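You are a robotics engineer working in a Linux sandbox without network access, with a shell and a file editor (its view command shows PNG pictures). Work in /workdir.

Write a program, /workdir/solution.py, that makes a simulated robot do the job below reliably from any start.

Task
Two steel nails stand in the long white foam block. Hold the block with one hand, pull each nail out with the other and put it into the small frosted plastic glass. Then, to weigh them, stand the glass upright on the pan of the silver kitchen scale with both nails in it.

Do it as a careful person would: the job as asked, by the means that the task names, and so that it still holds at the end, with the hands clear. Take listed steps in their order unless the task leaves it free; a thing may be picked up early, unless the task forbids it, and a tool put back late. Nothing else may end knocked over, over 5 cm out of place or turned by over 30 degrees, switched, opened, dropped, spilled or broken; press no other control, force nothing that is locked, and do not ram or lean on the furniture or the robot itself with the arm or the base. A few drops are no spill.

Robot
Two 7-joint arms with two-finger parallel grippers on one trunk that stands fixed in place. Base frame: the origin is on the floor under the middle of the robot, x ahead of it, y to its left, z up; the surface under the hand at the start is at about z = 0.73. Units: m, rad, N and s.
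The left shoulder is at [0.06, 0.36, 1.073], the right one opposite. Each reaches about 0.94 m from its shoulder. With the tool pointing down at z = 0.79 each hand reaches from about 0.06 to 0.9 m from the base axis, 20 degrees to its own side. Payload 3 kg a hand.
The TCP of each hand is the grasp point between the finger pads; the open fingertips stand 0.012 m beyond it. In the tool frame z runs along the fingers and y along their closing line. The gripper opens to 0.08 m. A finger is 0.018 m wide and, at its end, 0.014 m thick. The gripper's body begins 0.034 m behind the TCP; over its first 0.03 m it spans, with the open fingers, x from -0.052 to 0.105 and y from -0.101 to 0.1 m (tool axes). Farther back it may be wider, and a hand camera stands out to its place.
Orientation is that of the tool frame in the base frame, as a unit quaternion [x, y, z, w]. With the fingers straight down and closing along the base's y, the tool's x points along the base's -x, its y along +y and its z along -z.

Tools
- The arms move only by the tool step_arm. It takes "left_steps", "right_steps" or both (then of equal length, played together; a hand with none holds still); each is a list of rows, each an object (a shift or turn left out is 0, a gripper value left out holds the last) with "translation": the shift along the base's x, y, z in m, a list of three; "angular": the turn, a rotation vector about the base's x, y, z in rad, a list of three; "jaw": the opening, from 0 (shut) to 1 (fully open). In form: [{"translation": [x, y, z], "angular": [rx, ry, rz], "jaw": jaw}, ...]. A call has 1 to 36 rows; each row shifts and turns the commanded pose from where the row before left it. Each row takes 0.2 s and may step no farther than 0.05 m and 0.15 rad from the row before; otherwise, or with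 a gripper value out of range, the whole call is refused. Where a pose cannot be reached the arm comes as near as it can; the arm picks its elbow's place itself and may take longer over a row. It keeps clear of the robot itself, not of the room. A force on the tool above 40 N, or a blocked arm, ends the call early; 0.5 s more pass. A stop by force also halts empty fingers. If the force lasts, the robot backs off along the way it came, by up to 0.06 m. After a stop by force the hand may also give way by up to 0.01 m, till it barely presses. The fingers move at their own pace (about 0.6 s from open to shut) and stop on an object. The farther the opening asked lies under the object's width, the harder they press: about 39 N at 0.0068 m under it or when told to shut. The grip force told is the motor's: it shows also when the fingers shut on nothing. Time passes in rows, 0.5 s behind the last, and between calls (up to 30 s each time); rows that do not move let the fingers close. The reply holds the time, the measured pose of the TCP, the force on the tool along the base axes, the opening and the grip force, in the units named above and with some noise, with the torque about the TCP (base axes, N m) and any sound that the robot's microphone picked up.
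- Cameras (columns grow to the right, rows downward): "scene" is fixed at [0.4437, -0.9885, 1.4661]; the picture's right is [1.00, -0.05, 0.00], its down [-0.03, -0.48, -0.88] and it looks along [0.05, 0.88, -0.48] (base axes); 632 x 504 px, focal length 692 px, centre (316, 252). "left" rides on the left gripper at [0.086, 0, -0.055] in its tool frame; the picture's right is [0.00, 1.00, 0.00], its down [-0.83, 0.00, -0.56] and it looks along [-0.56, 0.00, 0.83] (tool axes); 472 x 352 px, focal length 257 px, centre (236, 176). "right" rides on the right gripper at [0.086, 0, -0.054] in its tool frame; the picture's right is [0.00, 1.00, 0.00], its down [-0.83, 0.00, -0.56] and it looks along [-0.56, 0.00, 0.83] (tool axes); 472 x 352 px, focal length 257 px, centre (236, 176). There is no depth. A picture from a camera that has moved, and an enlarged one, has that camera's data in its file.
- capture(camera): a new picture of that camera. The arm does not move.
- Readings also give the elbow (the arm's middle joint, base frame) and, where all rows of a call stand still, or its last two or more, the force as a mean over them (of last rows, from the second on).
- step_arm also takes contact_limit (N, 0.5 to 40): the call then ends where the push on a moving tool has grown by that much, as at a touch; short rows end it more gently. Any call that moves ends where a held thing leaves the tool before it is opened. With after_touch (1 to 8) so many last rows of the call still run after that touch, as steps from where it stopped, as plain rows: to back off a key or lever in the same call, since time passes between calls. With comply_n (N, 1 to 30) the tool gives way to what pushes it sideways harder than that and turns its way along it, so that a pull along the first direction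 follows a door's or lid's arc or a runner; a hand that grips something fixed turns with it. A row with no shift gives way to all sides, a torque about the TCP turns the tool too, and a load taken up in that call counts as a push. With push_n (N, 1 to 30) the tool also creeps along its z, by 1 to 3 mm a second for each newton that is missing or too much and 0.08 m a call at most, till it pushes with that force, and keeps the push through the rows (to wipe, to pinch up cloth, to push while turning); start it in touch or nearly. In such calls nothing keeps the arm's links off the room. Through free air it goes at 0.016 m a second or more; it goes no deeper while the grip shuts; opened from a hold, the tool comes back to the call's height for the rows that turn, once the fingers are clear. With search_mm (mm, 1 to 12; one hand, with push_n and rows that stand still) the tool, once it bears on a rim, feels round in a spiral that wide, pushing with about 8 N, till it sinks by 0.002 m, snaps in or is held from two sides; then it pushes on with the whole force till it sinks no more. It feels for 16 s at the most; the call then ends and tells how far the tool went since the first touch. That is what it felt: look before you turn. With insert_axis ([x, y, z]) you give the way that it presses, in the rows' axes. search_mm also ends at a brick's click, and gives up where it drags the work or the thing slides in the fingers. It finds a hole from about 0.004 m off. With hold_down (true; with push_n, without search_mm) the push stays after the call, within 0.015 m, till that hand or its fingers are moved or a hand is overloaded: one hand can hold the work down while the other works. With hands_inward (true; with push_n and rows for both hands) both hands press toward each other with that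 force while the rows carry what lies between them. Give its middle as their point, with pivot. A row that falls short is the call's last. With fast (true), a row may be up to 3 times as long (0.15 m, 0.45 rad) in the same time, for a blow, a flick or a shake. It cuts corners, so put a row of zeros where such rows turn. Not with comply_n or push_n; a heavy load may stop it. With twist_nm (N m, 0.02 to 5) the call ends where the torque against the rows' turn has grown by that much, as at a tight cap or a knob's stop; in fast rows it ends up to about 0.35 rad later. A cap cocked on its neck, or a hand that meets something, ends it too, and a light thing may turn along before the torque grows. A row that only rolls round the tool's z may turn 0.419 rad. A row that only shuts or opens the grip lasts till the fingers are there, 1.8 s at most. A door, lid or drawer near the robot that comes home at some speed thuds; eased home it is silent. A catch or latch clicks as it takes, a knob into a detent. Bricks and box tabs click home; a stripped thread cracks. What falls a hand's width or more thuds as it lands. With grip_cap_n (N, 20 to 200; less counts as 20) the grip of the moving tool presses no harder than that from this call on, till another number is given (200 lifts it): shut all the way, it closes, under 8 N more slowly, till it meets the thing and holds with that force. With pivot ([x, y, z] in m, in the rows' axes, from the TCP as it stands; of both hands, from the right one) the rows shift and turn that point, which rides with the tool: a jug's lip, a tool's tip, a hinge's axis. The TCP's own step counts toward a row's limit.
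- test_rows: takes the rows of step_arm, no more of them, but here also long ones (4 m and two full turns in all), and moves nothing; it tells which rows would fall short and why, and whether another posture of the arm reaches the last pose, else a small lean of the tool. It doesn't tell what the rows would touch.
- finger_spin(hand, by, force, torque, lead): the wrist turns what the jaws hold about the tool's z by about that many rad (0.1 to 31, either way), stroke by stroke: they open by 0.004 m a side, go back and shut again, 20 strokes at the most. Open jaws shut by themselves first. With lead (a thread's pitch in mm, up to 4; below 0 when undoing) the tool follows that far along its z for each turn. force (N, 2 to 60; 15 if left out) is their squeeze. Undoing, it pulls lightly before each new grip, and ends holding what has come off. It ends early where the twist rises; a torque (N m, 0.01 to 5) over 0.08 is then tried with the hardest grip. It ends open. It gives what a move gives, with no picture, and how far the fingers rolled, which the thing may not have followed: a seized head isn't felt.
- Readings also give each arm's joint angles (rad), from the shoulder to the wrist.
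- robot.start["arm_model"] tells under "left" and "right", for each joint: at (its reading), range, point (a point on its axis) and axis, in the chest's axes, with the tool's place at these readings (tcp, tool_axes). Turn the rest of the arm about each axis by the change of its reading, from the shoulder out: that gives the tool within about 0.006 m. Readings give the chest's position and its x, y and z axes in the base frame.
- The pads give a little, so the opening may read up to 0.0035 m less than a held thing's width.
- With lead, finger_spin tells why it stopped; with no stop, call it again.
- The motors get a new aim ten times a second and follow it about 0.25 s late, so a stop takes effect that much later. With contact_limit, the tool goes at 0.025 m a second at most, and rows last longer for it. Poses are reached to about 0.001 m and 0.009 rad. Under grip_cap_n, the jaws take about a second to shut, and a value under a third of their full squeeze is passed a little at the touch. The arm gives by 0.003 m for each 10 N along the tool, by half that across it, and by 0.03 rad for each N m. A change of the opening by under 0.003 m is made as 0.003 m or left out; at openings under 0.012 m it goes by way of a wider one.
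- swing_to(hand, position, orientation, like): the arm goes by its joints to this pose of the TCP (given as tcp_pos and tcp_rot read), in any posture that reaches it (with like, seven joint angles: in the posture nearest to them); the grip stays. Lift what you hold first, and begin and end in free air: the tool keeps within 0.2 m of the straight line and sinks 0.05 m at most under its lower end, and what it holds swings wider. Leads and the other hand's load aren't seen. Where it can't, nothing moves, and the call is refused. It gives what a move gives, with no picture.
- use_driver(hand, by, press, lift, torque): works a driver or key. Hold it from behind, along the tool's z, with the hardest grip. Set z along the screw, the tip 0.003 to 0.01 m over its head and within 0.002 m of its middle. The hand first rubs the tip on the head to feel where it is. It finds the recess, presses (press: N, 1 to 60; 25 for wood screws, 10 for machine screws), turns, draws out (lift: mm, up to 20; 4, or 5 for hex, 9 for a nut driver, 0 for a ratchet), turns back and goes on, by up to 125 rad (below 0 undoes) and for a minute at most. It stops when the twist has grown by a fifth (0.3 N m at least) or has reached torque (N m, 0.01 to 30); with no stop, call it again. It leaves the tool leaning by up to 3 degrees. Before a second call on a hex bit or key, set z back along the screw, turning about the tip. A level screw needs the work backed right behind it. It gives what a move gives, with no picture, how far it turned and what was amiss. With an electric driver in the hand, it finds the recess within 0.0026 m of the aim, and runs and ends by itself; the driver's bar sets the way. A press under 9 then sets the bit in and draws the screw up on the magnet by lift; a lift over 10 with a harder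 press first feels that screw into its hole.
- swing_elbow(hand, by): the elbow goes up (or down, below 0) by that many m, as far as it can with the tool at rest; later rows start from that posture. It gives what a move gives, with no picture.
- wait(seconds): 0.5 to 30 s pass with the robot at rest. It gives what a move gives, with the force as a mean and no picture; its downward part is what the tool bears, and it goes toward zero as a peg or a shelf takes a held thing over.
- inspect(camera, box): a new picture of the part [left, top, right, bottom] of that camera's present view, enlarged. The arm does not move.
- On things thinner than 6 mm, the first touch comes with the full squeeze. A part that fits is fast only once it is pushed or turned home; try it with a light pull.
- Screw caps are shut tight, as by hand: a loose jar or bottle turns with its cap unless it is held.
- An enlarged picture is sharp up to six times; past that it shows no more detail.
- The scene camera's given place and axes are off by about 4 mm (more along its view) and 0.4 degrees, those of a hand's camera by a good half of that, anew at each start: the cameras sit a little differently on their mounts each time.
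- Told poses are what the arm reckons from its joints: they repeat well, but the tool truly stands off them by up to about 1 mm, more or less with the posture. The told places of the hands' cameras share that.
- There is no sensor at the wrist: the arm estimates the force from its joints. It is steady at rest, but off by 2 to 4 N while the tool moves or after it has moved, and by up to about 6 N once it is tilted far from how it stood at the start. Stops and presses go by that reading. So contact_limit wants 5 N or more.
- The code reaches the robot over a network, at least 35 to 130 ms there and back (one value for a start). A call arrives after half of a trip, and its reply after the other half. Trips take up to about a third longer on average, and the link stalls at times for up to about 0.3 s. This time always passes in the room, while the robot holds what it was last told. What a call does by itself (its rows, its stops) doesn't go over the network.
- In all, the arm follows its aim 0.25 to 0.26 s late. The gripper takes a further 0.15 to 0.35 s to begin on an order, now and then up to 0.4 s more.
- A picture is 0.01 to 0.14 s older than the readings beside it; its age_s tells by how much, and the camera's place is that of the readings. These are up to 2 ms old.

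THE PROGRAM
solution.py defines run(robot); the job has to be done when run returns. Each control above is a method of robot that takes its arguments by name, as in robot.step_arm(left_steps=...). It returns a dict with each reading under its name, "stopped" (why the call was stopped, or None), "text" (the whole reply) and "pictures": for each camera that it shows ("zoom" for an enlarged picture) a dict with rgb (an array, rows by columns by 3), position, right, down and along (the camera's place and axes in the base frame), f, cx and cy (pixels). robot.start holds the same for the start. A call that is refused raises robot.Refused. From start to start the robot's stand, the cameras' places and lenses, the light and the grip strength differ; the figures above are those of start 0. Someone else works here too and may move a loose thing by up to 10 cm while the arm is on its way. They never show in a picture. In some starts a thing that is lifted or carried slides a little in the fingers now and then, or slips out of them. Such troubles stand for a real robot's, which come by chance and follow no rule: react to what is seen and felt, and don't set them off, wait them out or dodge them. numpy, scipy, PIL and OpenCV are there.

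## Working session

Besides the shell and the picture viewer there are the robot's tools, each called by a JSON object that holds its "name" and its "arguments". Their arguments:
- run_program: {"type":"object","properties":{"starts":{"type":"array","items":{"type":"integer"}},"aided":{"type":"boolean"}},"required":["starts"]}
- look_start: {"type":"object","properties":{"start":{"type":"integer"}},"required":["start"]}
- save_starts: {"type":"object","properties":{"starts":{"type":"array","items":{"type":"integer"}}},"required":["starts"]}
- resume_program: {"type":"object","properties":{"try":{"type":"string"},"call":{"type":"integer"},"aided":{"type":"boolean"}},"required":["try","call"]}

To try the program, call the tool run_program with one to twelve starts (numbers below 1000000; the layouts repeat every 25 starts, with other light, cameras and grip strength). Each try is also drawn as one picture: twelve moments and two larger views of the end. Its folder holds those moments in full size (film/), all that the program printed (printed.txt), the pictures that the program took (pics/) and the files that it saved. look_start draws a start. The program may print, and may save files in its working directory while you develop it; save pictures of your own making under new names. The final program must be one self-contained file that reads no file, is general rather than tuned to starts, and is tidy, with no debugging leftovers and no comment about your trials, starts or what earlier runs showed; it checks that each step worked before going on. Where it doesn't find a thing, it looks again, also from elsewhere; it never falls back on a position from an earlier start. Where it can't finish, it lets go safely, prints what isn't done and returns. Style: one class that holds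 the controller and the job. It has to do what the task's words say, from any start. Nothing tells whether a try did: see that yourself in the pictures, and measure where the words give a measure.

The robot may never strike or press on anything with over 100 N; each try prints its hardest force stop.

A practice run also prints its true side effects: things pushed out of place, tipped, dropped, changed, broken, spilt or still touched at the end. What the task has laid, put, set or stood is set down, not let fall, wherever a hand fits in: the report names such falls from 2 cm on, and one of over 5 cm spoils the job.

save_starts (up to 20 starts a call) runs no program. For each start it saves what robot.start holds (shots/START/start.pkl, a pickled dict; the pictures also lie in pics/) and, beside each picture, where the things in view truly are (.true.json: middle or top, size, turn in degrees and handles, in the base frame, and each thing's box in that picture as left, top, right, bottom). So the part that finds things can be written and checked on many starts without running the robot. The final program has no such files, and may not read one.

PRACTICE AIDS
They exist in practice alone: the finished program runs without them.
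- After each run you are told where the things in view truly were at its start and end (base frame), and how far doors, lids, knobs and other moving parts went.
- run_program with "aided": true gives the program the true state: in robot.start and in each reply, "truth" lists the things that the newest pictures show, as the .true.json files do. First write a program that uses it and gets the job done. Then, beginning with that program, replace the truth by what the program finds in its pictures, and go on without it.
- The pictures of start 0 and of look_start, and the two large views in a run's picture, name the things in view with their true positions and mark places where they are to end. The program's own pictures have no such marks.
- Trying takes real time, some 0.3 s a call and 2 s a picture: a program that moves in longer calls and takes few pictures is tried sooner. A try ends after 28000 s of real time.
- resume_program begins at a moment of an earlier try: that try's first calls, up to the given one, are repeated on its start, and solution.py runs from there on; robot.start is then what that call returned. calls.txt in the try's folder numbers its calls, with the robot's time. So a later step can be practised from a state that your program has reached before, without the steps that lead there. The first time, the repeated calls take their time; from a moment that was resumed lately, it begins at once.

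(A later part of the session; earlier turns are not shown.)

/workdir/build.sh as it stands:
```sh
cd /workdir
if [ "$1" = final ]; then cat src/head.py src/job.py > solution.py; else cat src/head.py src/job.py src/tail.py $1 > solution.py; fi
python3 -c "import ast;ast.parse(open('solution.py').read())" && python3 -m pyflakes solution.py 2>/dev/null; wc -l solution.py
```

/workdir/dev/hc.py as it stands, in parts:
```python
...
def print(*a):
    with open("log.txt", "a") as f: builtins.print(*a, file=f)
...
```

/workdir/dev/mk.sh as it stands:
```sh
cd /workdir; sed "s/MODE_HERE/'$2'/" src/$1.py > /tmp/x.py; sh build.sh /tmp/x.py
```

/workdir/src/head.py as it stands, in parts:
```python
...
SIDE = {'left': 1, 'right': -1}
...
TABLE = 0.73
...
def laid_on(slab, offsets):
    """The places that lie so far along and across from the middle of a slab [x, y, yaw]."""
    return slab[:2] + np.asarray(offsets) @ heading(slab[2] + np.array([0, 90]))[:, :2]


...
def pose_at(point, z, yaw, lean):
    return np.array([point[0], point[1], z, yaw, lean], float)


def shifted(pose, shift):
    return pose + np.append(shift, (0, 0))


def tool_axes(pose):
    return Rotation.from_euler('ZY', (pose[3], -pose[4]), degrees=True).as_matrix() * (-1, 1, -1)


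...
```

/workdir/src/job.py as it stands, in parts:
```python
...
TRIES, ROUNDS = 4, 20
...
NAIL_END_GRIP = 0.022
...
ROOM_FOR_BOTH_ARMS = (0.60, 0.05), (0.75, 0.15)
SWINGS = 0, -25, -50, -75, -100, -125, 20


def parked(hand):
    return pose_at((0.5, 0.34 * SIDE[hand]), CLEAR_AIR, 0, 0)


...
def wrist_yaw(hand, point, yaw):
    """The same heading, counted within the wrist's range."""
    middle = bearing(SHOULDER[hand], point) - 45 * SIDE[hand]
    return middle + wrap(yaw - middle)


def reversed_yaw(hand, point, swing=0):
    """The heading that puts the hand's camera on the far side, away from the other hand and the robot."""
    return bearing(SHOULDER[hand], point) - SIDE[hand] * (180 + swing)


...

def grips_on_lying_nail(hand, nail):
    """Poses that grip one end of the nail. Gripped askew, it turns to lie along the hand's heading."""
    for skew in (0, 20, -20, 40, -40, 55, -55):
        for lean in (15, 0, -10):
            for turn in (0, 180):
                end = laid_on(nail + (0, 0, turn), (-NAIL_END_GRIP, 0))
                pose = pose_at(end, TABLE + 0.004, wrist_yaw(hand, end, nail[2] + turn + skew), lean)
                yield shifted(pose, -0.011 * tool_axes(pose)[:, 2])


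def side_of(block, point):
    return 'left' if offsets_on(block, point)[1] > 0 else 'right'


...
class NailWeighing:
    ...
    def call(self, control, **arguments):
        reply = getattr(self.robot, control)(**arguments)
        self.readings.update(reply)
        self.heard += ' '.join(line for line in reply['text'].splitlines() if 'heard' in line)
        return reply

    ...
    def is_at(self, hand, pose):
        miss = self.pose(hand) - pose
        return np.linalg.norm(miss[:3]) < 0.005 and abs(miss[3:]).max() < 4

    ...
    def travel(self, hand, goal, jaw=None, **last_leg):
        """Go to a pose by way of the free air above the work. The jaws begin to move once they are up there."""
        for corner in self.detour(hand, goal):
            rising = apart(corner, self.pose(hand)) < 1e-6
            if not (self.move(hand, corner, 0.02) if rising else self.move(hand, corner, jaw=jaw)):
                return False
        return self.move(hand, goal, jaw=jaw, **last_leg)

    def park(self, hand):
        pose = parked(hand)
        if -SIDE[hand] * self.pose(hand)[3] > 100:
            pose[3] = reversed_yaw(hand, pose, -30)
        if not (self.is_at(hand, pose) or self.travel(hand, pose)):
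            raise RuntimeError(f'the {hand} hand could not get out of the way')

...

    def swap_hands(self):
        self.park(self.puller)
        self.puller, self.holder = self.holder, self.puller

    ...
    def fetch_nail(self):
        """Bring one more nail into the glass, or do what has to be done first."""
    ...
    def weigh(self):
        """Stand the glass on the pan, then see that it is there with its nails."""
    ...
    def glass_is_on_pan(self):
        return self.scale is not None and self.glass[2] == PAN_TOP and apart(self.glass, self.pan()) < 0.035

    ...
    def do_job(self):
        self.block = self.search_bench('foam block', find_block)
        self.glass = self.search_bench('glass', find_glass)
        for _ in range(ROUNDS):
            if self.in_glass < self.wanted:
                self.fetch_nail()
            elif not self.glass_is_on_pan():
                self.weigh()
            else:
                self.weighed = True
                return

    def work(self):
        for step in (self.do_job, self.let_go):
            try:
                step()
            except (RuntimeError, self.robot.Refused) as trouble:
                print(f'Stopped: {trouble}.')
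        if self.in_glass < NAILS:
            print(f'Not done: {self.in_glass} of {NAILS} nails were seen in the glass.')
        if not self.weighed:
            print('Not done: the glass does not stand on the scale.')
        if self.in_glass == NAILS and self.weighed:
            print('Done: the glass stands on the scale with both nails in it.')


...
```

```bash
cd /workdir && cat > /tmp/j.py <<'EOF'
import pickle,sys,numpy as np
np.set_printoptions(precision=2,suppress=True,linewidth=200)
rec=pickle.load(open(f'runs/{sys.argv[1]}/rec.pkl','rb'))
for i,r in enumerate(rec):
    if r['hand']==sys.argv[2]: print(i,r['tag'][-45:],np.array(r['read'][sys.argv[2]+'_joint angles']),np.array(r['read'][sys.argv[2]+'_tcp_pos']))
m=rec[0]['read'].get('arm_model')
if m: print([j['range'] for j in m[sys.argv[2]]['joints']] if 'joints' in m[sys.argv[2]] else m[sys.argv[2]])
EOF
python3 /tmp/j.py 031_start1 right | cut -c1-260; sed -n 286,310p runs/031_start0/log.txt | cut -c1-120
```

```text
0 search_bench>first_sight>look [ 0.25  0.19  0.13  1.86 -0.01  1.17  0.22] [ 0.61 -0.14  1.05]
1 search_bench>first_sight>look [ 0.25  0.19  0.13  1.86 -0.01  1.17  0.22] [ 0.61 -0.14  1.05]
2 watch_block>first_sight>look [ 0.14  0.62  0.32  1.46 -0.04  1.   -0.97] [ 0.73 -0.06  0.99]
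3 hold_block>block_is_still_there>look [ 0.14  0.62  0.32  1.46 -0.04  0.99 -0.97] [ 0.73 -0.06  0.99]
4 hold_block>block_is_still_there>look [ 0.14  0.62  0.32  1.46 -0.04  0.99 -0.97] [ 0.73 -0.06  0.99]
5 fetch_nail>pull_nail>look [ 0.21  0.96  0.59  1.15 -0.52  1.17 -2.92] [0.7  0.05 0.9 ]
6 glass_is_still_there>first_sight>look [-0.08  0.78  0.56  1.53 -0.51  0.85 -2.86] [ 0.74 -0.1   0.9 ]
7 glass_is_still_there>first_sight>look [-0.04  0.9   0.51  1.48 -0.55  0.78 -2.84] [ 0.75 -0.1   0.83]
8 glass_is_still_there>first_sight>look [ 0.03  0.56  0.25  1.96 -0.89  0.07 -2.42] [ 0.71 -0.11  0.9 ]
9 put_nail_in_glass>count_nails_in_glass>look [ 0.03  0.56  0.25  1.96 -0.89  0.07 -2.42] [ 0.71 -0.11  0.9 ]
10 ut_nail_in_glass>count_nails_in_glass>magnify [ 0.03  0.56  0.25  1.96 -0.89  0.07 -2.42] [ 0.71 -0.11  0.9 ]
11 glass_is_still_there>first_sight>look [-0.07  0.58  0.31  1.96 -0.87  0.07 -2.51] [ 0.72 -0.14  0.9 ]
12 put_nail_in_glass>count_nails_in_glass>look [-0.07  0.58  0.31  1.96 -0.87  0.07 -2.51] [ 0.72 -0.14  0.9 ]
13 ut_nail_in_glass>count_nails_in_glass>magnify [-0.07  0.58  0.31  1.96 -0.87  0.07 -2.51] [ 0.72 -0.14  0.9 ]
14 glass_is_still_there>first_sight>look [ 0.11  0.56  0.22  1.95 -0.92  0.08 -2.34] [ 0.7  -0.09  0.9 ]
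15 put_nail_in_glass>count_nails_in_glass>look [ 0.11  0.56  0.22  1.95 -0.92  0.08 -2.34] [ 0.7  -0.09  0.9 ]
16 ut_nail_in_glass>count_nails_in_glass>magnify [ 0.11  0.56  0.22  1.95 -0.92  0.08 -2.34] [ 0.7  -0.09  0.9 ]
17 fetch_nail>pull_nail>look [ 0.24  1.13  0.55  0.89 -0.58  0.97 -2.94] [0.79 0.05 0.9 ]
18 glass_is_still_there>first_sight>look [-0.11  0.7   0.51  1.73 -0.65  0.46 -2.73] [ 0.75 -0.1   0.9 ]
19 glass_is_still_there>first_sight>look [-0.05  0.82  0.43  1.68 -0.72  0.37 -2.67] [ 0.75 -0.1   0.83]
20 glass_is_still_there>first_sight>look [ 0.01  0.58  0.28  1.95 -0.91  0.08 -2.42] [ 0.71 -0.11  0.9 ]
21 put_nail_in_glass>count_nails_in_glass>look [ 0.01  0.58  0.28  1.95 -0.91  0.08 -2.42] [ 0.71 -0.11  0.9 ]
22 ut_nail_in_glass>count_nails_in_glass>magnify [ 0.01  0.58  0.28  1.95 -0.91  0.08 -2.42] [ 0.71 -0.11  0.9 ]
23 watch_block>first_sight>look [ 0.12  0.63  0.35  1.45 -0.07  1.   -0.96] [ 0.73 -0.06  0.99]
24 watch_block>first_sight>look [ 0.13  0.39  0.31  1.75 -0.02  0.87 -0.61] [ 0.68 -0.08  1.01]
25 watch_block>first_sight>look [ 0.07  0.78  0.39  1.07 -0.1   1.3  -1.37] [ 0.78 -0.1   1.03]
26 watch_block>first_sight>look [-0.    0.29  0.36  1.73  0.04  1.02 -0.9 ] [ 0.68 -0.14  1.07]
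28 pick_up_nail>first_sight>look [ 0.07  0.36  0.46  1.8  -0.78  0.59 -2.12] [ 0.71 -0.04  1.07]
29 glass_is_still_there>first_sight>look [ 0.    0.85  0.51  1.33 -0.43  1.07 -2.49] [ 0.75 -0.1   0.9 ]
30 glass_is_still_there>first_sight>look [ 0.02  0.95  0.47  1.33 -0.47  0.97 -2.47] [ 0.75 -0.1   0.83]
31 glass_is_still_there>first_sight>look [-0.15  0.63  0.28  1.86 -0.83  0.11 -2.49] [ 0.77 -0.23  0.9 ]
32 move_glass_away>count_nails_in_glass>look [-0.15  0.63  0.28  1.86 -0.83  0.11 -2.49] [ 0.77 -0.23  0.9 ]
33 move_glass_away>count_nails_in_glass>magnify [-0.15  0.63  0.28  1.86 -0.83  0.11 -2.49] [ 0.77 -0.23  0.9 ]
34 watch_block>first_sight>look [ 0.14  0.62  0.32  1.45 -0.04  1.   -0.98] [ 0.73 -0.06  0.99]
35 watch_block>first_sight>look [ 0.17  0.39  0.28  1.75  0.    0.87 -0.64] [ 0.68 -0.07  1.01]
36 watch_block>first_sight>look [ 0.08  0.76  0.35  1.1  -0.07  1.27 -1.38] [ 0.78 -0.11  1.03]
37 watch_block>first_sight>look [ 0.03  0.29  0.32  1.72  0.06  1.03 -0.92] [ 0.68 -0.14  1.07]
39 pick_up_nail>first_sight>look [ 0.09  0.35  0.42  1.8  -0.76  0.58 -2.13] [ 0.71 -0.04  1.07]
40 pick_up_nail>lift_lying_nail>look [ 0.1   0.78  0.41  1.46 -0.05  0.86 -1.23] [ 0.72 -0.03  0.9 ]
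41 glass_is_still_there>first_sight>look [-0.27  0.79  0.49  1.57 -2.74  0.22 -0.74] [ 0.81 -0.22  0.9 ]
42 glass_is_still_there>first_sight>look [-0.07  0.36  0.34  1.78 -0.7   0.58 -2.17] [ 0.77 -0.21  1.06]
43 glass_is_still_there>first_sight>look [-0.3   0.92  0.53  1.54 -2.83  0.29 -0.73] [ 0.81 -0.22  0.84]
44 glass_is_still_there>first_sight>look [-0.1   0.37  0.37  1.77 -0.72  0.59 -2.17] [ 0.77 -0.21  1.07]
45 glass_is_still_there>first_sight>look [ 0.35  0.91 -0.37  1.14 -2.6  -0.57 -0.36] [ 0.77 -0.23  0.9 ]
46 put_nail_in_glass>count_nails_in_glass>look [ 0.35  0.91 -0.37  1.14 -2.6  -0.57 -0.36] [ 0.77 -0.23  0.9 ]
47 ut_nail_in_glass>count_nails_in_glass>magnify [ 0.35  0.91 -0.37  1.14 -2.6  -0.57 -0.36] [ 0.77 -0.23  0.9 ]
{'at': [0.0946, 0.0918, -0.00733, 2.2403, 0.0007, 0.81036, 0.08587], 'range': [[-2.86234, 2.86234], [-1.72788, 1.72788], [-2.86234, 2.86234], [0.10472, 3.03687], [-2.86234, 2.86234], [-0.57596, 3.12414], [-3.64774, 2.07694]], 'point': [[0.06, -0.36, 0.0], [0.0
      pic 58 left pick_up_nail>first_sight>look
         find_block [0.7533, 0.2153, 0.3769]
         find_glass [0.7505, -0.049, 0.73]
         find_lying_nail [0.7725, 0.0266, 6.0]
         roomiest [0.748, 0.024, 0.745, 6.0, 15.0]
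   FALSE reaches left [   0.797    0.03     0.745 -154.      15.   ]
   FALSE reaches left [   0.796    0.031    0.745 -134.      15.   ]
   FALSE reaches left [   0.796    0.031    0.745 -119.      15.   ]
         roomiest None
         roomiest [0.75, -0.049, 0.783, -185.639, -5.0]
212.2 l come_down_on_glass>travel>move [ 0.75  -0.049  0.901] -186/-6 w 0.0799/0.0799 g 0.1/0.1 F [-0.4, 0.3, 1.2]  
      pic 59 left glass_is_still_there>first_sight>look
         find_block None
         find_glass [0.752, -0.0485, 0.73]
213.9 l come_down_on_glass>travel>move [ 0.752 -0.049  0.829] -185/-5 w 0.0799/0.0799 g 0.0/0.1 F [0.0, 1.3, 3.7]  
      pic 60 left glass_is_still_there>first_sight>look
         find_block None
         find_glass [0.7515, -0.0495, 0.73]
216.5 l come_down_on_glass>travel>move [ 0.752 -0.049  0.783] -185/-5 w 0.0799/0.0799 g 0.1/0.1 F [1.0, 0.5, 1.2]  
218.1 l close_on_glass>close_puller>jaw [ 0.751 -0.05   0.783] -185/-5 w 0.0601/0.0799 g 0.1/0.0 F [0.9, 0.4, 1.7]  
219.8 l close_on_glass>close_puller>jaw [ 0.751 -0.05   0.783] -185/-5 w 0.0548/0.0799 g 10.9/0.0 F [0.5, 1.0, 2.6]  
         roomiest None
221.1 l set_down>move_to_height>move [ 0.752 -0.05   0.783] -185/-5 w 0.0548/0.0799 g 10.3/0.1 F [0.6, 1.0, 3.1] stopped
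   FALSE move left [   0.751   -0.05     0.78  -185.388   -4.7  ] 0.003
222.7 l put_glass_down>open_puller>jaw [ 0.752 -0.05   0.783] -185/-5 w 0.0799/0.0799 g 0.1/0.1 F [0.5, 0.9, 2.6]  
```

```bash
cd /workdir && python3 - <<'EOF'
p='src/job.py'; s=open(p).read()
def rep(a,b,n=1):
    global s
    assert s.count(a)==n,(a,s.count(a))
    s=s.replace(a,b)
old=s[s.index("    def park(self"):s.index("    def swap_hands(self")]
rep(old,'''    def joints(self, hand):
        return self.readings[hand + '_joint angles']

    def swing(self, hand, pose):
        """Go to a pose by the joints, so that elbow and wrist end in their usual posture."""
        with suppress(self.robot.Refused):
            self.call('swing_to', hand=hand, position=pose[:3].tolist(), like=USUAL_POSTURE,
                      orientation=Rotation.from_matrix(tool_axes(pose)).as_quat().tolist())

    def wrist_is_flipped(self, hand):
        return abs(self.joints(hand)[4]) > 2

    def park(self, hand):
        pose = parked(hand)
        if -SIDE[hand] * self.pose(hand)[3] > 100:
            pose[3] = reversed_yaw(hand, pose, -30)
        if not (self.is_at(hand, pose) or self.travel(hand, pose)) or self.wrist_is_flipped(hand):
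            self.swing(hand, pose)
        if not self.is_at(hand, pose):
            raise RuntimeError(f'the {hand} hand could not get out of the way')

    def unwind(self, hand):
        """Bring the elbow back over the shoulder. It drifts with each way out and back, towards the other arm."""
        if abs(self.joints(hand)[2]) > 0.3:
            self.swing(hand, self.pose(hand))

''')
rep("SWINGS = 0, -25, -50, -75, -100, -125, 20\n","SWINGS = 0, -25, -50, -75, -100, -125, 20\nUSUAL_POSTURE = [0.0, 0.0, 0.0, 2.2, 0.0, 0.9, 0.0]\n")
rep('''        for _ in range(ROUNDS):
            if self.in_glass''','''        for _ in range(ROUNDS):
            if self.wrist_is_flipped(self.puller):
                self.park(self.puller)
            if self.in_glass''')
old=s[s.index("def grips_on_lying_nail"):s.index("def side_of")]
rep(old,'''def grips_on_lying_nail(hand, nail):
    """Poses that grip one end of the nail. Gripped askew, it turns to lie along the hand's heading;
    fingers that lean as well may ride over it, so those poses come last."""
    ways = [(skew, lean) for skew in (0, 20, -20, 40, -40, 55, -55) for lean in (15, 0, -10)]
    for skew, lean in sorted(ways, key=all):
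        for turn in (0, 180):
            end = laid_on(nail + (0, 0, turn), (-NAIL_END_GRIP, 0))
            pose = pose_at(end, TABLE + 0.004, wrist_yaw(hand, end, nail[2] + turn + skew), lean)
            yield shifted(pose, -0.011 * tool_axes(pose)[:, 2])


''')
open(p,'w').write(s)
EOF
sh dev/mk.sh x3 nail; awk 'length>120' src/head.py src/job.py
```

```text
1260 solution.py
```

{"name": "run_program", "arguments": {"starts": [0,1,3,5], "aided": true}}

```text
start 0: the program ran to its end; ended at 232 s after 188 calls; force stops 0; side effects: none; picture: runs/032_start0/film.png
truly, at the start (base frame, m): polystyrene foam block middle [0.75, 0.1, 0.776], turned -180.0 degrees; frosted plastic glass middle [0.75, -0.05, 0.763], turned 90.0 degrees; kitchen scale pan top [0.412, 0.02, 0.748], turned 90.0 degrees; plastic bowl middle [0.62, -0.18, 0.761], turned 90.0 degrees; wooden cube middle [0.52, -0.312, 0.75], turned 98.0 degrees; wooden cube middle [0.705, -0.325, 0.75], turned 60.0 degrees; steel nail middle [0.701, 0.103, 0.835], turned -180.0 degrees; funnel middle [0.35, -0.2, 0.792], turned 110.0 degrees; plastic bowl middle [0.506, 0.374, 0.761], turned 90.0 degrees; wooden cube middle [0.645, -0.395, 0.75], turned 102.0 degrees; kitchen scale tare button middle [0.516, 0.075, 0.749], slid to -0.0 (shut 0.0, open 0.002); kitchen scale middle [0.43, 0.02, 0.739], turned 90.0 degrees; teaspoon middle [0.39, 0.19, 0.737], turned 170.0 degrees; steel nail middle [0.795, 0.102, 0.835], turned -180.0 degrees; wooden cube middle [0.615, -0.455, 0.75], turned 117.0 degrees; sorting tray middle [0.37, -0.41, 0.745], turned 93.0 degrees
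truly, at the end (base frame, m): polystyrene foam block middle [0.751, 0.1, 0.776], turned 180.0 degrees; frosted plastic glass middle [0.41, 0.022, 0.781], turned 91.0 degrees; kitchen scale pan top [0.412, 0.02, 0.748], turned 90.0 degrees; wooden cube middle [0.52, -0.312, 0.75], turned 98.0 degrees; plastic bowl middle [0.506, 0.374, 0.761], turned 90.0 degrees; wooden cube middle [0.645, -0.395, 0.75], turned 102.0 degrees; teaspoon middle [0.39, 0.19, 0.737], turned 170.0 degrees; wooden cube middle [0.51, -0.502, 0.75], turned 68.0 degrees; wooden cube middle [0.615, -0.455, 0.75], turned 117.0 degrees; sorting tray middle [0.37, -0.41, 0.745], turned 93.0 degrees; funnel middle [0.35, -0.2, 0.792], turned 110.0 degrees; plastic bowl middle [0.62, -0.18, 0.761], turned 90.0 degrees; wooden cube middle [0.705, -0.325, 0.75], turned 60.0 degrees; steel nail middle [0.425, 0.029, 0.787], turned -56.0 degrees; crumpled tissue middle [0.357, 0.495, 0.747], its own corners [[0.381, 0.55, 0.752], [0.391, 0.556, 0.759], [0.292, 0.525, 0.739], [0.296, 0.526, 0.734]], 28% lying open; deep plastic plate middle [0.338, 0.485, 0.746], turned 90.0 degrees
truly, parts that move: kitchen scale tare button slides from 0 (shut) to 2 (open) mm: -0 at the start, -0 to -0 on the way, -0 at the end
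Done: the glass stands on the scale with both nails in it.

start 1: the program ran to its end; ended at 223 s after 187 calls; force stops 0; side effects: none; picture: runs/032_start1/film.png
truly, at the start (base frame, m): polystyrene foam block middle [0.75, 0.05, 0.776], turned -180.0 degrees; frosted plastic glass middle [0.75, -0.1, 0.763], turned 90.0 degrees; kitchen scale pan top [0.412, -0.03, 0.748], turned 90.0 degrees; plastic bowl middle [0.62, -0.23, 0.761], turned 90.0 degrees; wooden cube middle [0.52, -0.362, 0.75], turned 98.0 degrees; wooden cube middle [0.705, -0.375, 0.75], turned 60.0 degrees; steel nail middle [0.701, 0.053, 0.835], turned -180.0 degrees; wooden cube middle [0.645, -0.445, 0.75], turned 102.0 degrees; plastic bowl middle [0.506, 0.324, 0.761], turned 90.0 degrees; wooden cube middle [0.615, -0.505, 0.75], turned 117.0 degrees; kitchen scale tare button middle [0.516, 0.025, 0.749], slid to -0.0 (shut 0.0, open 0.002); funnel middle [0.35, -0.25, 0.792], turned 110.0 degrees; steel nail middle [0.795, 0.052, 0.835], turned -180.0 degrees; teaspoon middle [0.39, 0.14, 0.737], turned 170.0 degrees; wooden cube middle [0.51, -0.552, 0.75], turned 68.0 degrees; wooden cube middle [0.715, -0.56, 0.75], turned 131.0 degrees
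truly, at the end (base frame, m): polystyrene foam block middle [0.751, 0.049, 0.776], turned 180.0 degrees; frosted plastic glass middle [0.408, -0.029, 0.781], turned 90.0 degrees; kitchen scale pan top [0.412, -0.03, 0.748], turned 90.0 degrees; steel nail middle [0.394, -0.032, 0.787], turned 168.0 degrees; steel nail middle [0.424, -0.022, 0.787], turned -15.0 degrees; kitchen scale middle [0.43, -0.03, 0.739], turned 90.0 degrees; plastic bowl middle [0.506, 0.324, 0.761], turned 90.0 degrees; teaspoon middle [0.39, 0.14, 0.737], turned 170.0 degrees; kitchen scale tare button middle [0.516, 0.025, 0.749], slid to -0.0 (shut 0.0, open 0.002); funnel middle [0.35, -0.25, 0.792], turned 110.0 degrees; crumpled tissue middle [0.357, 0.445, 0.747], its own corners [[0.381, 0.5, 0.752], [0.391, 0.506, 0.759], [0.292, 0.475, 0.739], [0.296, 0.476, 0.734]], 28% lying open; deep plastic plate middle [0.338, 0.435, 0.746], turned 90.0 degrees; plastic bowl middle [0.62, -0.23, 0.761], turned 90.0 degrees; wooden cube middle [0.52, -0.362, 0.75], turned 98.0 degrees
truly, parts that move: kitchen scale tare button slides from 0 (shut) to 2 (open) mm: -0 at the start, -0 to -0 on the way, -0 at the end
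Done: the glass stands on the scale with both nails in it.

start 3: the program ran to its end; ended at 218 s after 186 calls; force stops 0; side effects: none; picture: runs/032_start3/film.png
truly, at the start (base frame, m): polystyrene foam block middle [0.75, 0.1, 0.776], turned -180.0 degrees; frosted plastic glass middle [0.75, -0.05, 0.763], turned 90.0 degrees; kitchen scale pan top [0.412, 0.02, 0.748], turned 90.0 degrees; plastic bowl middle [0.62, -0.18, 0.761], turned 90.0 degrees; wooden cube middle [0.52, -0.312, 0.75], turned 98.0 degrees; wooden cube middle [0.705, -0.325, 0.75], turned 60.0 degrees; wooden cube middle [0.645, -0.395, 0.75], turned 102.0 degrees; wooden cube middle [0.615, -0.455, 0.75], turned 117.0 degrees; plastic bowl middle [0.506, 0.374, 0.761], turned 90.0 degrees; teaspoon middle [0.39, 0.19, 0.737], turned 170.0 degrees; wooden cube middle [0.51, -0.502, 0.75], turned 68.0 degrees; funnel middle [0.35, -0.2, 0.792], turned 110.0 degrees; wooden cube middle [0.715, -0.51, 0.75], turned 131.0 degrees; kitchen scale tare button middle [0.516, 0.075, 0.749], slid to -0.0 (shut 0.0, open 0.002); sorting tray middle [0.37, -0.41, 0.745], turned 93.0 degrees; crumpled tissue middle [0.357, 0.495, 0.747], its own corners [[0.382, 0.55, 0.752], [0.391, 0.556, 0.759], [0.292, 0.525, 0.739], [0.296, 0.526, 0.734]], 28% lying open
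truly, at the end (base frame, m): polystyrene foam block middle [0.75, 0.101, 0.776], turned 180.0 degrees; frosted plastic glass middle [0.411, 0.017, 0.781], turned 91.0 degrees; kitchen scale pan top [0.412, 0.02, 0.748], turned 90.0 degrees; steel nail middle [0.398, 0.021, 0.787], turned 84.0 degrees; steel nail middle [0.414, 0.019, 0.783], turned 165.0 degrees; kitchen scale middle [0.43, 0.02, 0.739], turned 90.0 degrees; plastic bowl middle [0.506, 0.374, 0.761], turned 90.0 degrees; teaspoon middle [0.39, 0.19, 0.737], turned 170.0 degrees; kitchen scale tare button middle [0.516, 0.075, 0.749], slid to -0.0 (shut 0.0, open 0.002); funnel middle [0.35, -0.2, 0.792], turned 110.0 degrees; crumpled tissue middle [0.357, 0.495, 0.747], its own corners [[0.382, 0.55, 0.752], [0.391, 0.556, 0.759], [0.292, 0.525, 0.739], [0.296, 0.526, 0.734]], 28% lying open; deep plastic plate middle [0.338, 0.485, 0.746], turned 90.0 degrees; plastic bowl middle [0.62, -0.18, 0.761], turned 89.0 degrees; wooden cube middle [0.52, -0.312, 0.75], turned 98.0 degrees
truly, parts that move: kitchen scale tare button slides from 0 (shut) to 2 (open) mm: -0 at the start, -0 to -0 on the way, -0 at the end
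Done: the glass stands on the scale with both nails in it.

start 5: the program ran to its end; ended at 245 s after 195 calls; force stops 0; side effects: none; picture: runs/032_start5/film.png
truly, at the start (base frame, m): polystyrene foam block middle [0.75, 0.15, 0.776], turned -180.0 degrees; frosted plastic glass middle [0.75, 0.0, 0.763], turned 90.0 degrees; kitchen scale pan top [0.412, 0.07, 0.748], turned 90.0 degrees; plastic bowl middle [0.62, -0.13, 0.761], turned 90.0 degrees; plastic bowl middle [0.506, 0.424, 0.761], turned 90.0 degrees; steel nail middle [0.701, 0.153, 0.835], turned -180.0 degrees; wooden cube middle [0.705, -0.275, 0.75], turned 60.0 degrees; wooden cube middle [0.52, -0.262, 0.75], turned 98.0 degrees; wooden cube middle [0.645, -0.345, 0.75], turned 102.0 degrees; steel nail middle [0.795, 0.152, 0.835], turned -180.0 degrees; kitchen scale tare button middle [0.516, 0.125, 0.749], slid to -0.0 (shut 0.0, open 0.002); wooden cube middle [0.615, -0.405, 0.75], turned 117.0 degrees; teaspoon middle [0.39, 0.24, 0.737], turned 170.0 degrees; funnel middle [0.35, -0.15, 0.792], turned 110.0 degrees; crumpled tissue middle [0.357, 0.545, 0.747], its own corners [[0.381, 0.6, 0.752], [0.391, 0.606, 0.759], [0.292, 0.575, 0.739], [0.296, 0.576, 0.734]], 28% lying open; kitchen scale middle [0.43, 0.07, 0.739], turned 90.0 degrees
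truly, at the end (base frame, m): polystyrene foam block middle [0.75, 0.15, 0.776], turned -180.0 degrees; frosted plastic glass middle [0.41, 0.07, 0.781], turned 93.0 degrees; kitchen scale pan top [0.412, 0.07, 0.748], turned 90.0 degrees; steel nail middle [0.395, 0.065, 0.787], turned 164.0 degrees; steel nail middle [0.408, 0.062, 0.785], turned 59.0 degrees; kitchen scale middle [0.43, 0.07, 0.739], turned 90.0 degrees; plastic bowl middle [0.506, 0.424, 0.761], turned 90.0 degrees; kitchen scale tare button middle [0.516, 0.125, 0.749], slid to -0.0 (shut 0.0, open 0.002); teaspoon middle [0.39, 0.24, 0.737], turned 170.0 degrees; funnel middle [0.35, -0.15, 0.792], turned 110.0 degrees; crumpled tissue middle [0.357, 0.545, 0.747], its own corners [[0.381, 0.6, 0.752], [0.391, 0.606, 0.759], [0.292, 0.575, 0.739], [0.296, 0.576, 0.734]], 28% lying open; deep plastic plate middle [0.338, 0.535, 0.746], turned 90.0 degrees; plastic bowl middle [0.62, -0.13, 0.761], turned 90.0 degrees; wooden cube middle [0.52, -0.262, 0.75], turned 98.0 degrees
truly, parts that move: kitchen scale tare button slides from 0 (shut) to 2 (open) mm: -0 at the start, -0 to -0 on the way, -0 at the end
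Done: the glass stands on the scale with both nails in it.
```

```bash
cd /workdir && grep -n "INJECT\|find_lying_nail\|thud\|count_nails \|roomiest None\|swing" runs/032_start0/log.txt | cut -c1-170; tail -22 runs/032_start0/log.txt | cut -c1-160; ls runs/032_start0/film
```

```text
46:         count_nails 1
57:INJECT nail 0.1
75:         count_nails 1
82:         count_nails 1
89:         count_nails 1
114:         find_lying_nail [0.763, 0.0386, 78.0]
116:         roomiest None
142:         count_nails 1
168:         find_lying_nail [0.7628, 0.0388, 78.0]
174:         find_lying_nail [0.7634, 0.0335, 75.0]
214:         count_nails 2
255:         count_nails 2
208.0 r carry_glass>move_to_height>move [ 0.813 -0.169  0.865] 169/0 w 0.0799/0.0548 g 0.1/6.1 F [0.4, -0.8, -0.2]  
213.2 r weigh>carry_glass>move [0.41  0.022 0.864] 169/0 w 0.0799/0.0548 g 0.0/6.0 F [1.2, -0.3, 0.5]  
      pic 53 left watch_scale>first_sight>look
         find_scale [0.4284, 0.022, 0.0642]
         scale_has_moved False
215.3 r set_down>move_to_height>move [0.41  0.022 0.831] 169/0 w 0.0799/0.0548 g 0.1/6.4 F [0.5, 0.4, 1.9]  
218.5 r set_down>move_to_height>move [0.41  0.022 0.801] 169/0 w 0.0799/0.0545 g 0.1/6.2 F [0.3, -1.5, 0.2] stopped in row 11 (right hand): the force on the too
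   FALSE move right [  0.41    0.022   0.798 169.331   0.239] 0.003
220.3 r put_glass_down>open_puller>jaw [0.41  0.022 0.801] 169/0 w 0.0799/0.0795 g 0.0/0.1 F [0.3, -1.4, 0.0]  
221.8 r open_puller>move_to_height>move [0.411 0.022 0.9  ] 169/0 w 0.0799/0.0795 g 0.1/0.2 F [1.5, -1.7, -0.3]  
224.4 r count_nails_in_glass>travel>move [ 0.382 -0.008  0.921] 228/-34 w 0.0799/0.0795 g 0.0/0.2 F [-0.9, -1.2, -1.6]  
      pic 54 right glass_is_still_there>first_sight>look
         find_block None
         find_glass [0.4094, 0.0233, 0.748]
      pic 55 right weigh>count_nails_in_glass>look
      pic 56 right weigh>count_nails_in_glass>magnify
         find_glass [0.4099, 0.0253, 0.748]
         count_nails 2
      pic 57 left watch_scale>first_sight>look
         find_scale [0.4282, 0.022, -0.1652]
226.6 r park>travel>move [ 0.382 -0.008  0.95 ] 227/-34 w 0.0799/0.0795 g 0.0/0.1 F [-1.8, -0.7, -1.3]  
231.5 r park>travel>move [ 0.5   -0.339  1.031] 153/-0 w 0.0799/0.0795 g 0.1/0.1 F [2.0, -2.3, 0.1]  
00_0s.png
01_22s.png
02_35s.png
03_54s.png
04_71s.png
05_90s.png
06_103s.png
07_124s.png
08_151s.png
09_181s.png
10_202s.png
11_232s.png
```

View /workdir/runs/032_start0/film.png

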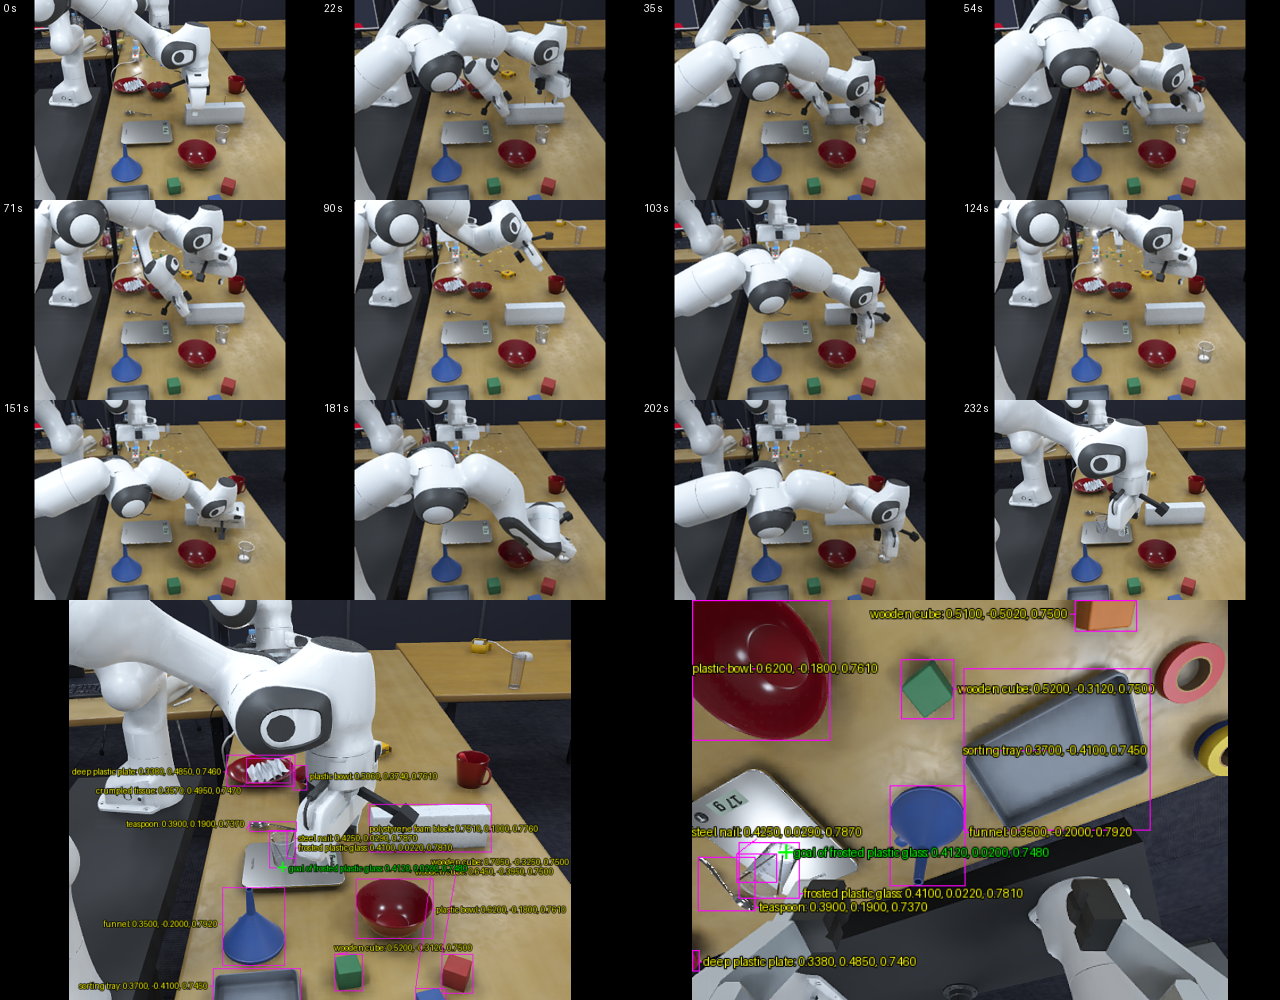

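```bash
cd /workdir && cat > /tmp/j2.py <<'EOF'
import pickle,sys,glob,numpy as np
np.set_printoptions(precision=2,suppress=True,linewidth=200)
for d in sorted(glob.glob(f'runs/{sys.argv[1]}_*')):
    rec=pickle.load(open(f'{d}/rec.pkl','rb'))
    J=np.array([r['read']['right_joint angles'] for r in rec])
    print(d, 'last',J[-1], 'min j5 before last 4', J[:-4,4].min().round(2), 'min j6', J[:-4,5].min().round(2))
EOF
python3 /tmp/j2.py 024; python3 /tmp/j2.py 032
```

```text
runs/024_start1120 last [ 0.33  0.19  0.36  2.36 -1.99 -0.07 -1.36] min j5 before last 4 -0.85 min j6 0.15
runs/024_start1231 last [ 0.    0.11  0.64  2.43 -2.25 -0.06 -1.08] min j5 before last 4 -0.96 min j6 0.13
runs/024_start131 last [ 0.08  0.11  0.56  2.42 -2.26 -0.07 -1.06] min j5 before last 4 -0.9 min j6 0.11
runs/024_start1342 last [ 0.25  0.19  0.45  2.37 -1.95 -0.04 -1.41] min j5 before last 4 -0.94 min j6 0.15
runs/024_start242 last [ 0.3   0.18  0.39  2.37 -1.96 -0.06 -1.4 ] min j5 before last 4 -0.88 min j6 0.16
runs/024_start353 last [ 0.08  0.12  0.57  2.4  -2.34 -0.07 -0.99] min j5 before last 4 -0.87 min j6 0.11
runs/024_start464 last [ 0.2   0.19  0.49  2.37 -1.95 -0.04 -1.4 ] min j5 before last 4 -0.95 min j6 0.18
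runs/024_start575 last [ 0.02  0.12  0.63  2.41 -2.33 -0.07 -1.  ] min j5 before last 4 -0.9 min j6 0.1
runs/024_start686 last [ 0.14  0.19  0.55  2.38 -1.98 -0.04 -1.38] min j5 before last 4 -1.0 min j6 0.2
runs/024_start797 last [-0.47  0.42  1.19  2.44 -1.81  0.21 -1.72] min j5 before last 4 -1.4 min j6 0.18
runs/024_start808 last [ 0.33  0.18  0.36  2.36 -1.99 -0.07 -1.34] min j5 before last 4 -0.86 min j6 0.15
runs/024_start919 last [ 0.19  0.2   0.51  2.37 -1.93 -0.04 -1.43] min j5 before last 4 -1.0 min j6 0.2
runs/032_start0 last [-0.41  0.17  1.04  2.47 -2.1   0.01 -1.3 ] min j5 before last 4 -2.83 min j6 0.08
runs/032_start1 last [-0.51 -0.09  1.18  2.89 -0.37 -0.34 -2.83] min j5 before last 4 -2.86 min j6 0.04
runs/032_start3 last [ 1.9   0.17 -1.27  2.73 -0.83 -0.34 -2.41] min j5 before last 4 -0.96 min j6 -0.57
runs/032_start5 last [ 1.51  0.18 -0.8   2.61 -0.79 -0.28 -2.43] min j5 before last 4 -1.35 min j6 -0.55
```

```bash
cd /workdir && python3 - <<'EOF'
p='src/job.py'; s=open(p).read()
def rep(a,b,n=1):
    global s
    assert s.count(a)==n,(a,s.count(a))
    s=s.replace(a,b)
old=s[s.index("        for _ in range(ROUNDS):"):s.index("    def work(self")]
rep(old,'''        for _ in range(ROUNDS):
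            if self.in_glass >= self.wanted and self.glass_is_on_pan():
                return
            if self.wrist_is_flipped(self.puller):
                self.park(self.puller)
            if self.in_glass < self.wanted:
                self.fetch_nail()
            else:
                self.weigh()

''')
print(s[s.index("    def work(self"):])
open(p,'w').write(s)
EOF
grep -n "weighed" src/job.py
```

```text
    def work(self):
        for step in (self.do_job, self.let_go):
            try:
                step()
            except (RuntimeError, self.robot.Refused) as trouble:
                print(f'Stopped: {trouble}.')
        if self.in_glass < NAILS:
            print(f'Not done: {self.in_glass} of {NAILS} nails were seen in the glass.')
        if not self.weighed:
            print('Not done: the glass does not stand on the scale.')
        if self.in_glass == NAILS and self.weighed:
            print('Done: the glass stands on the scale with both nails in it.')


def run(robot):
    NailWeighing(robot).work()

93:        self.weighed = False
744:        if not self.weighed:
746:        if self.in_glass == NAILS and self.weighed:
```

```bash
cd /workdir && python3 - <<'EOF'
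p='src/job.py'; s=open(p).read()
a='''self.glass_is_on_pan():
                return
'''
assert s.count(a)==1
s=s.replace(a,'''self.glass_is_on_pan():
                self.weighed = True
                return
''')
open(p,'w').write(s)
EOF
sh dev/mk.sh x3 glass
```

```text
1260 solution.py
```

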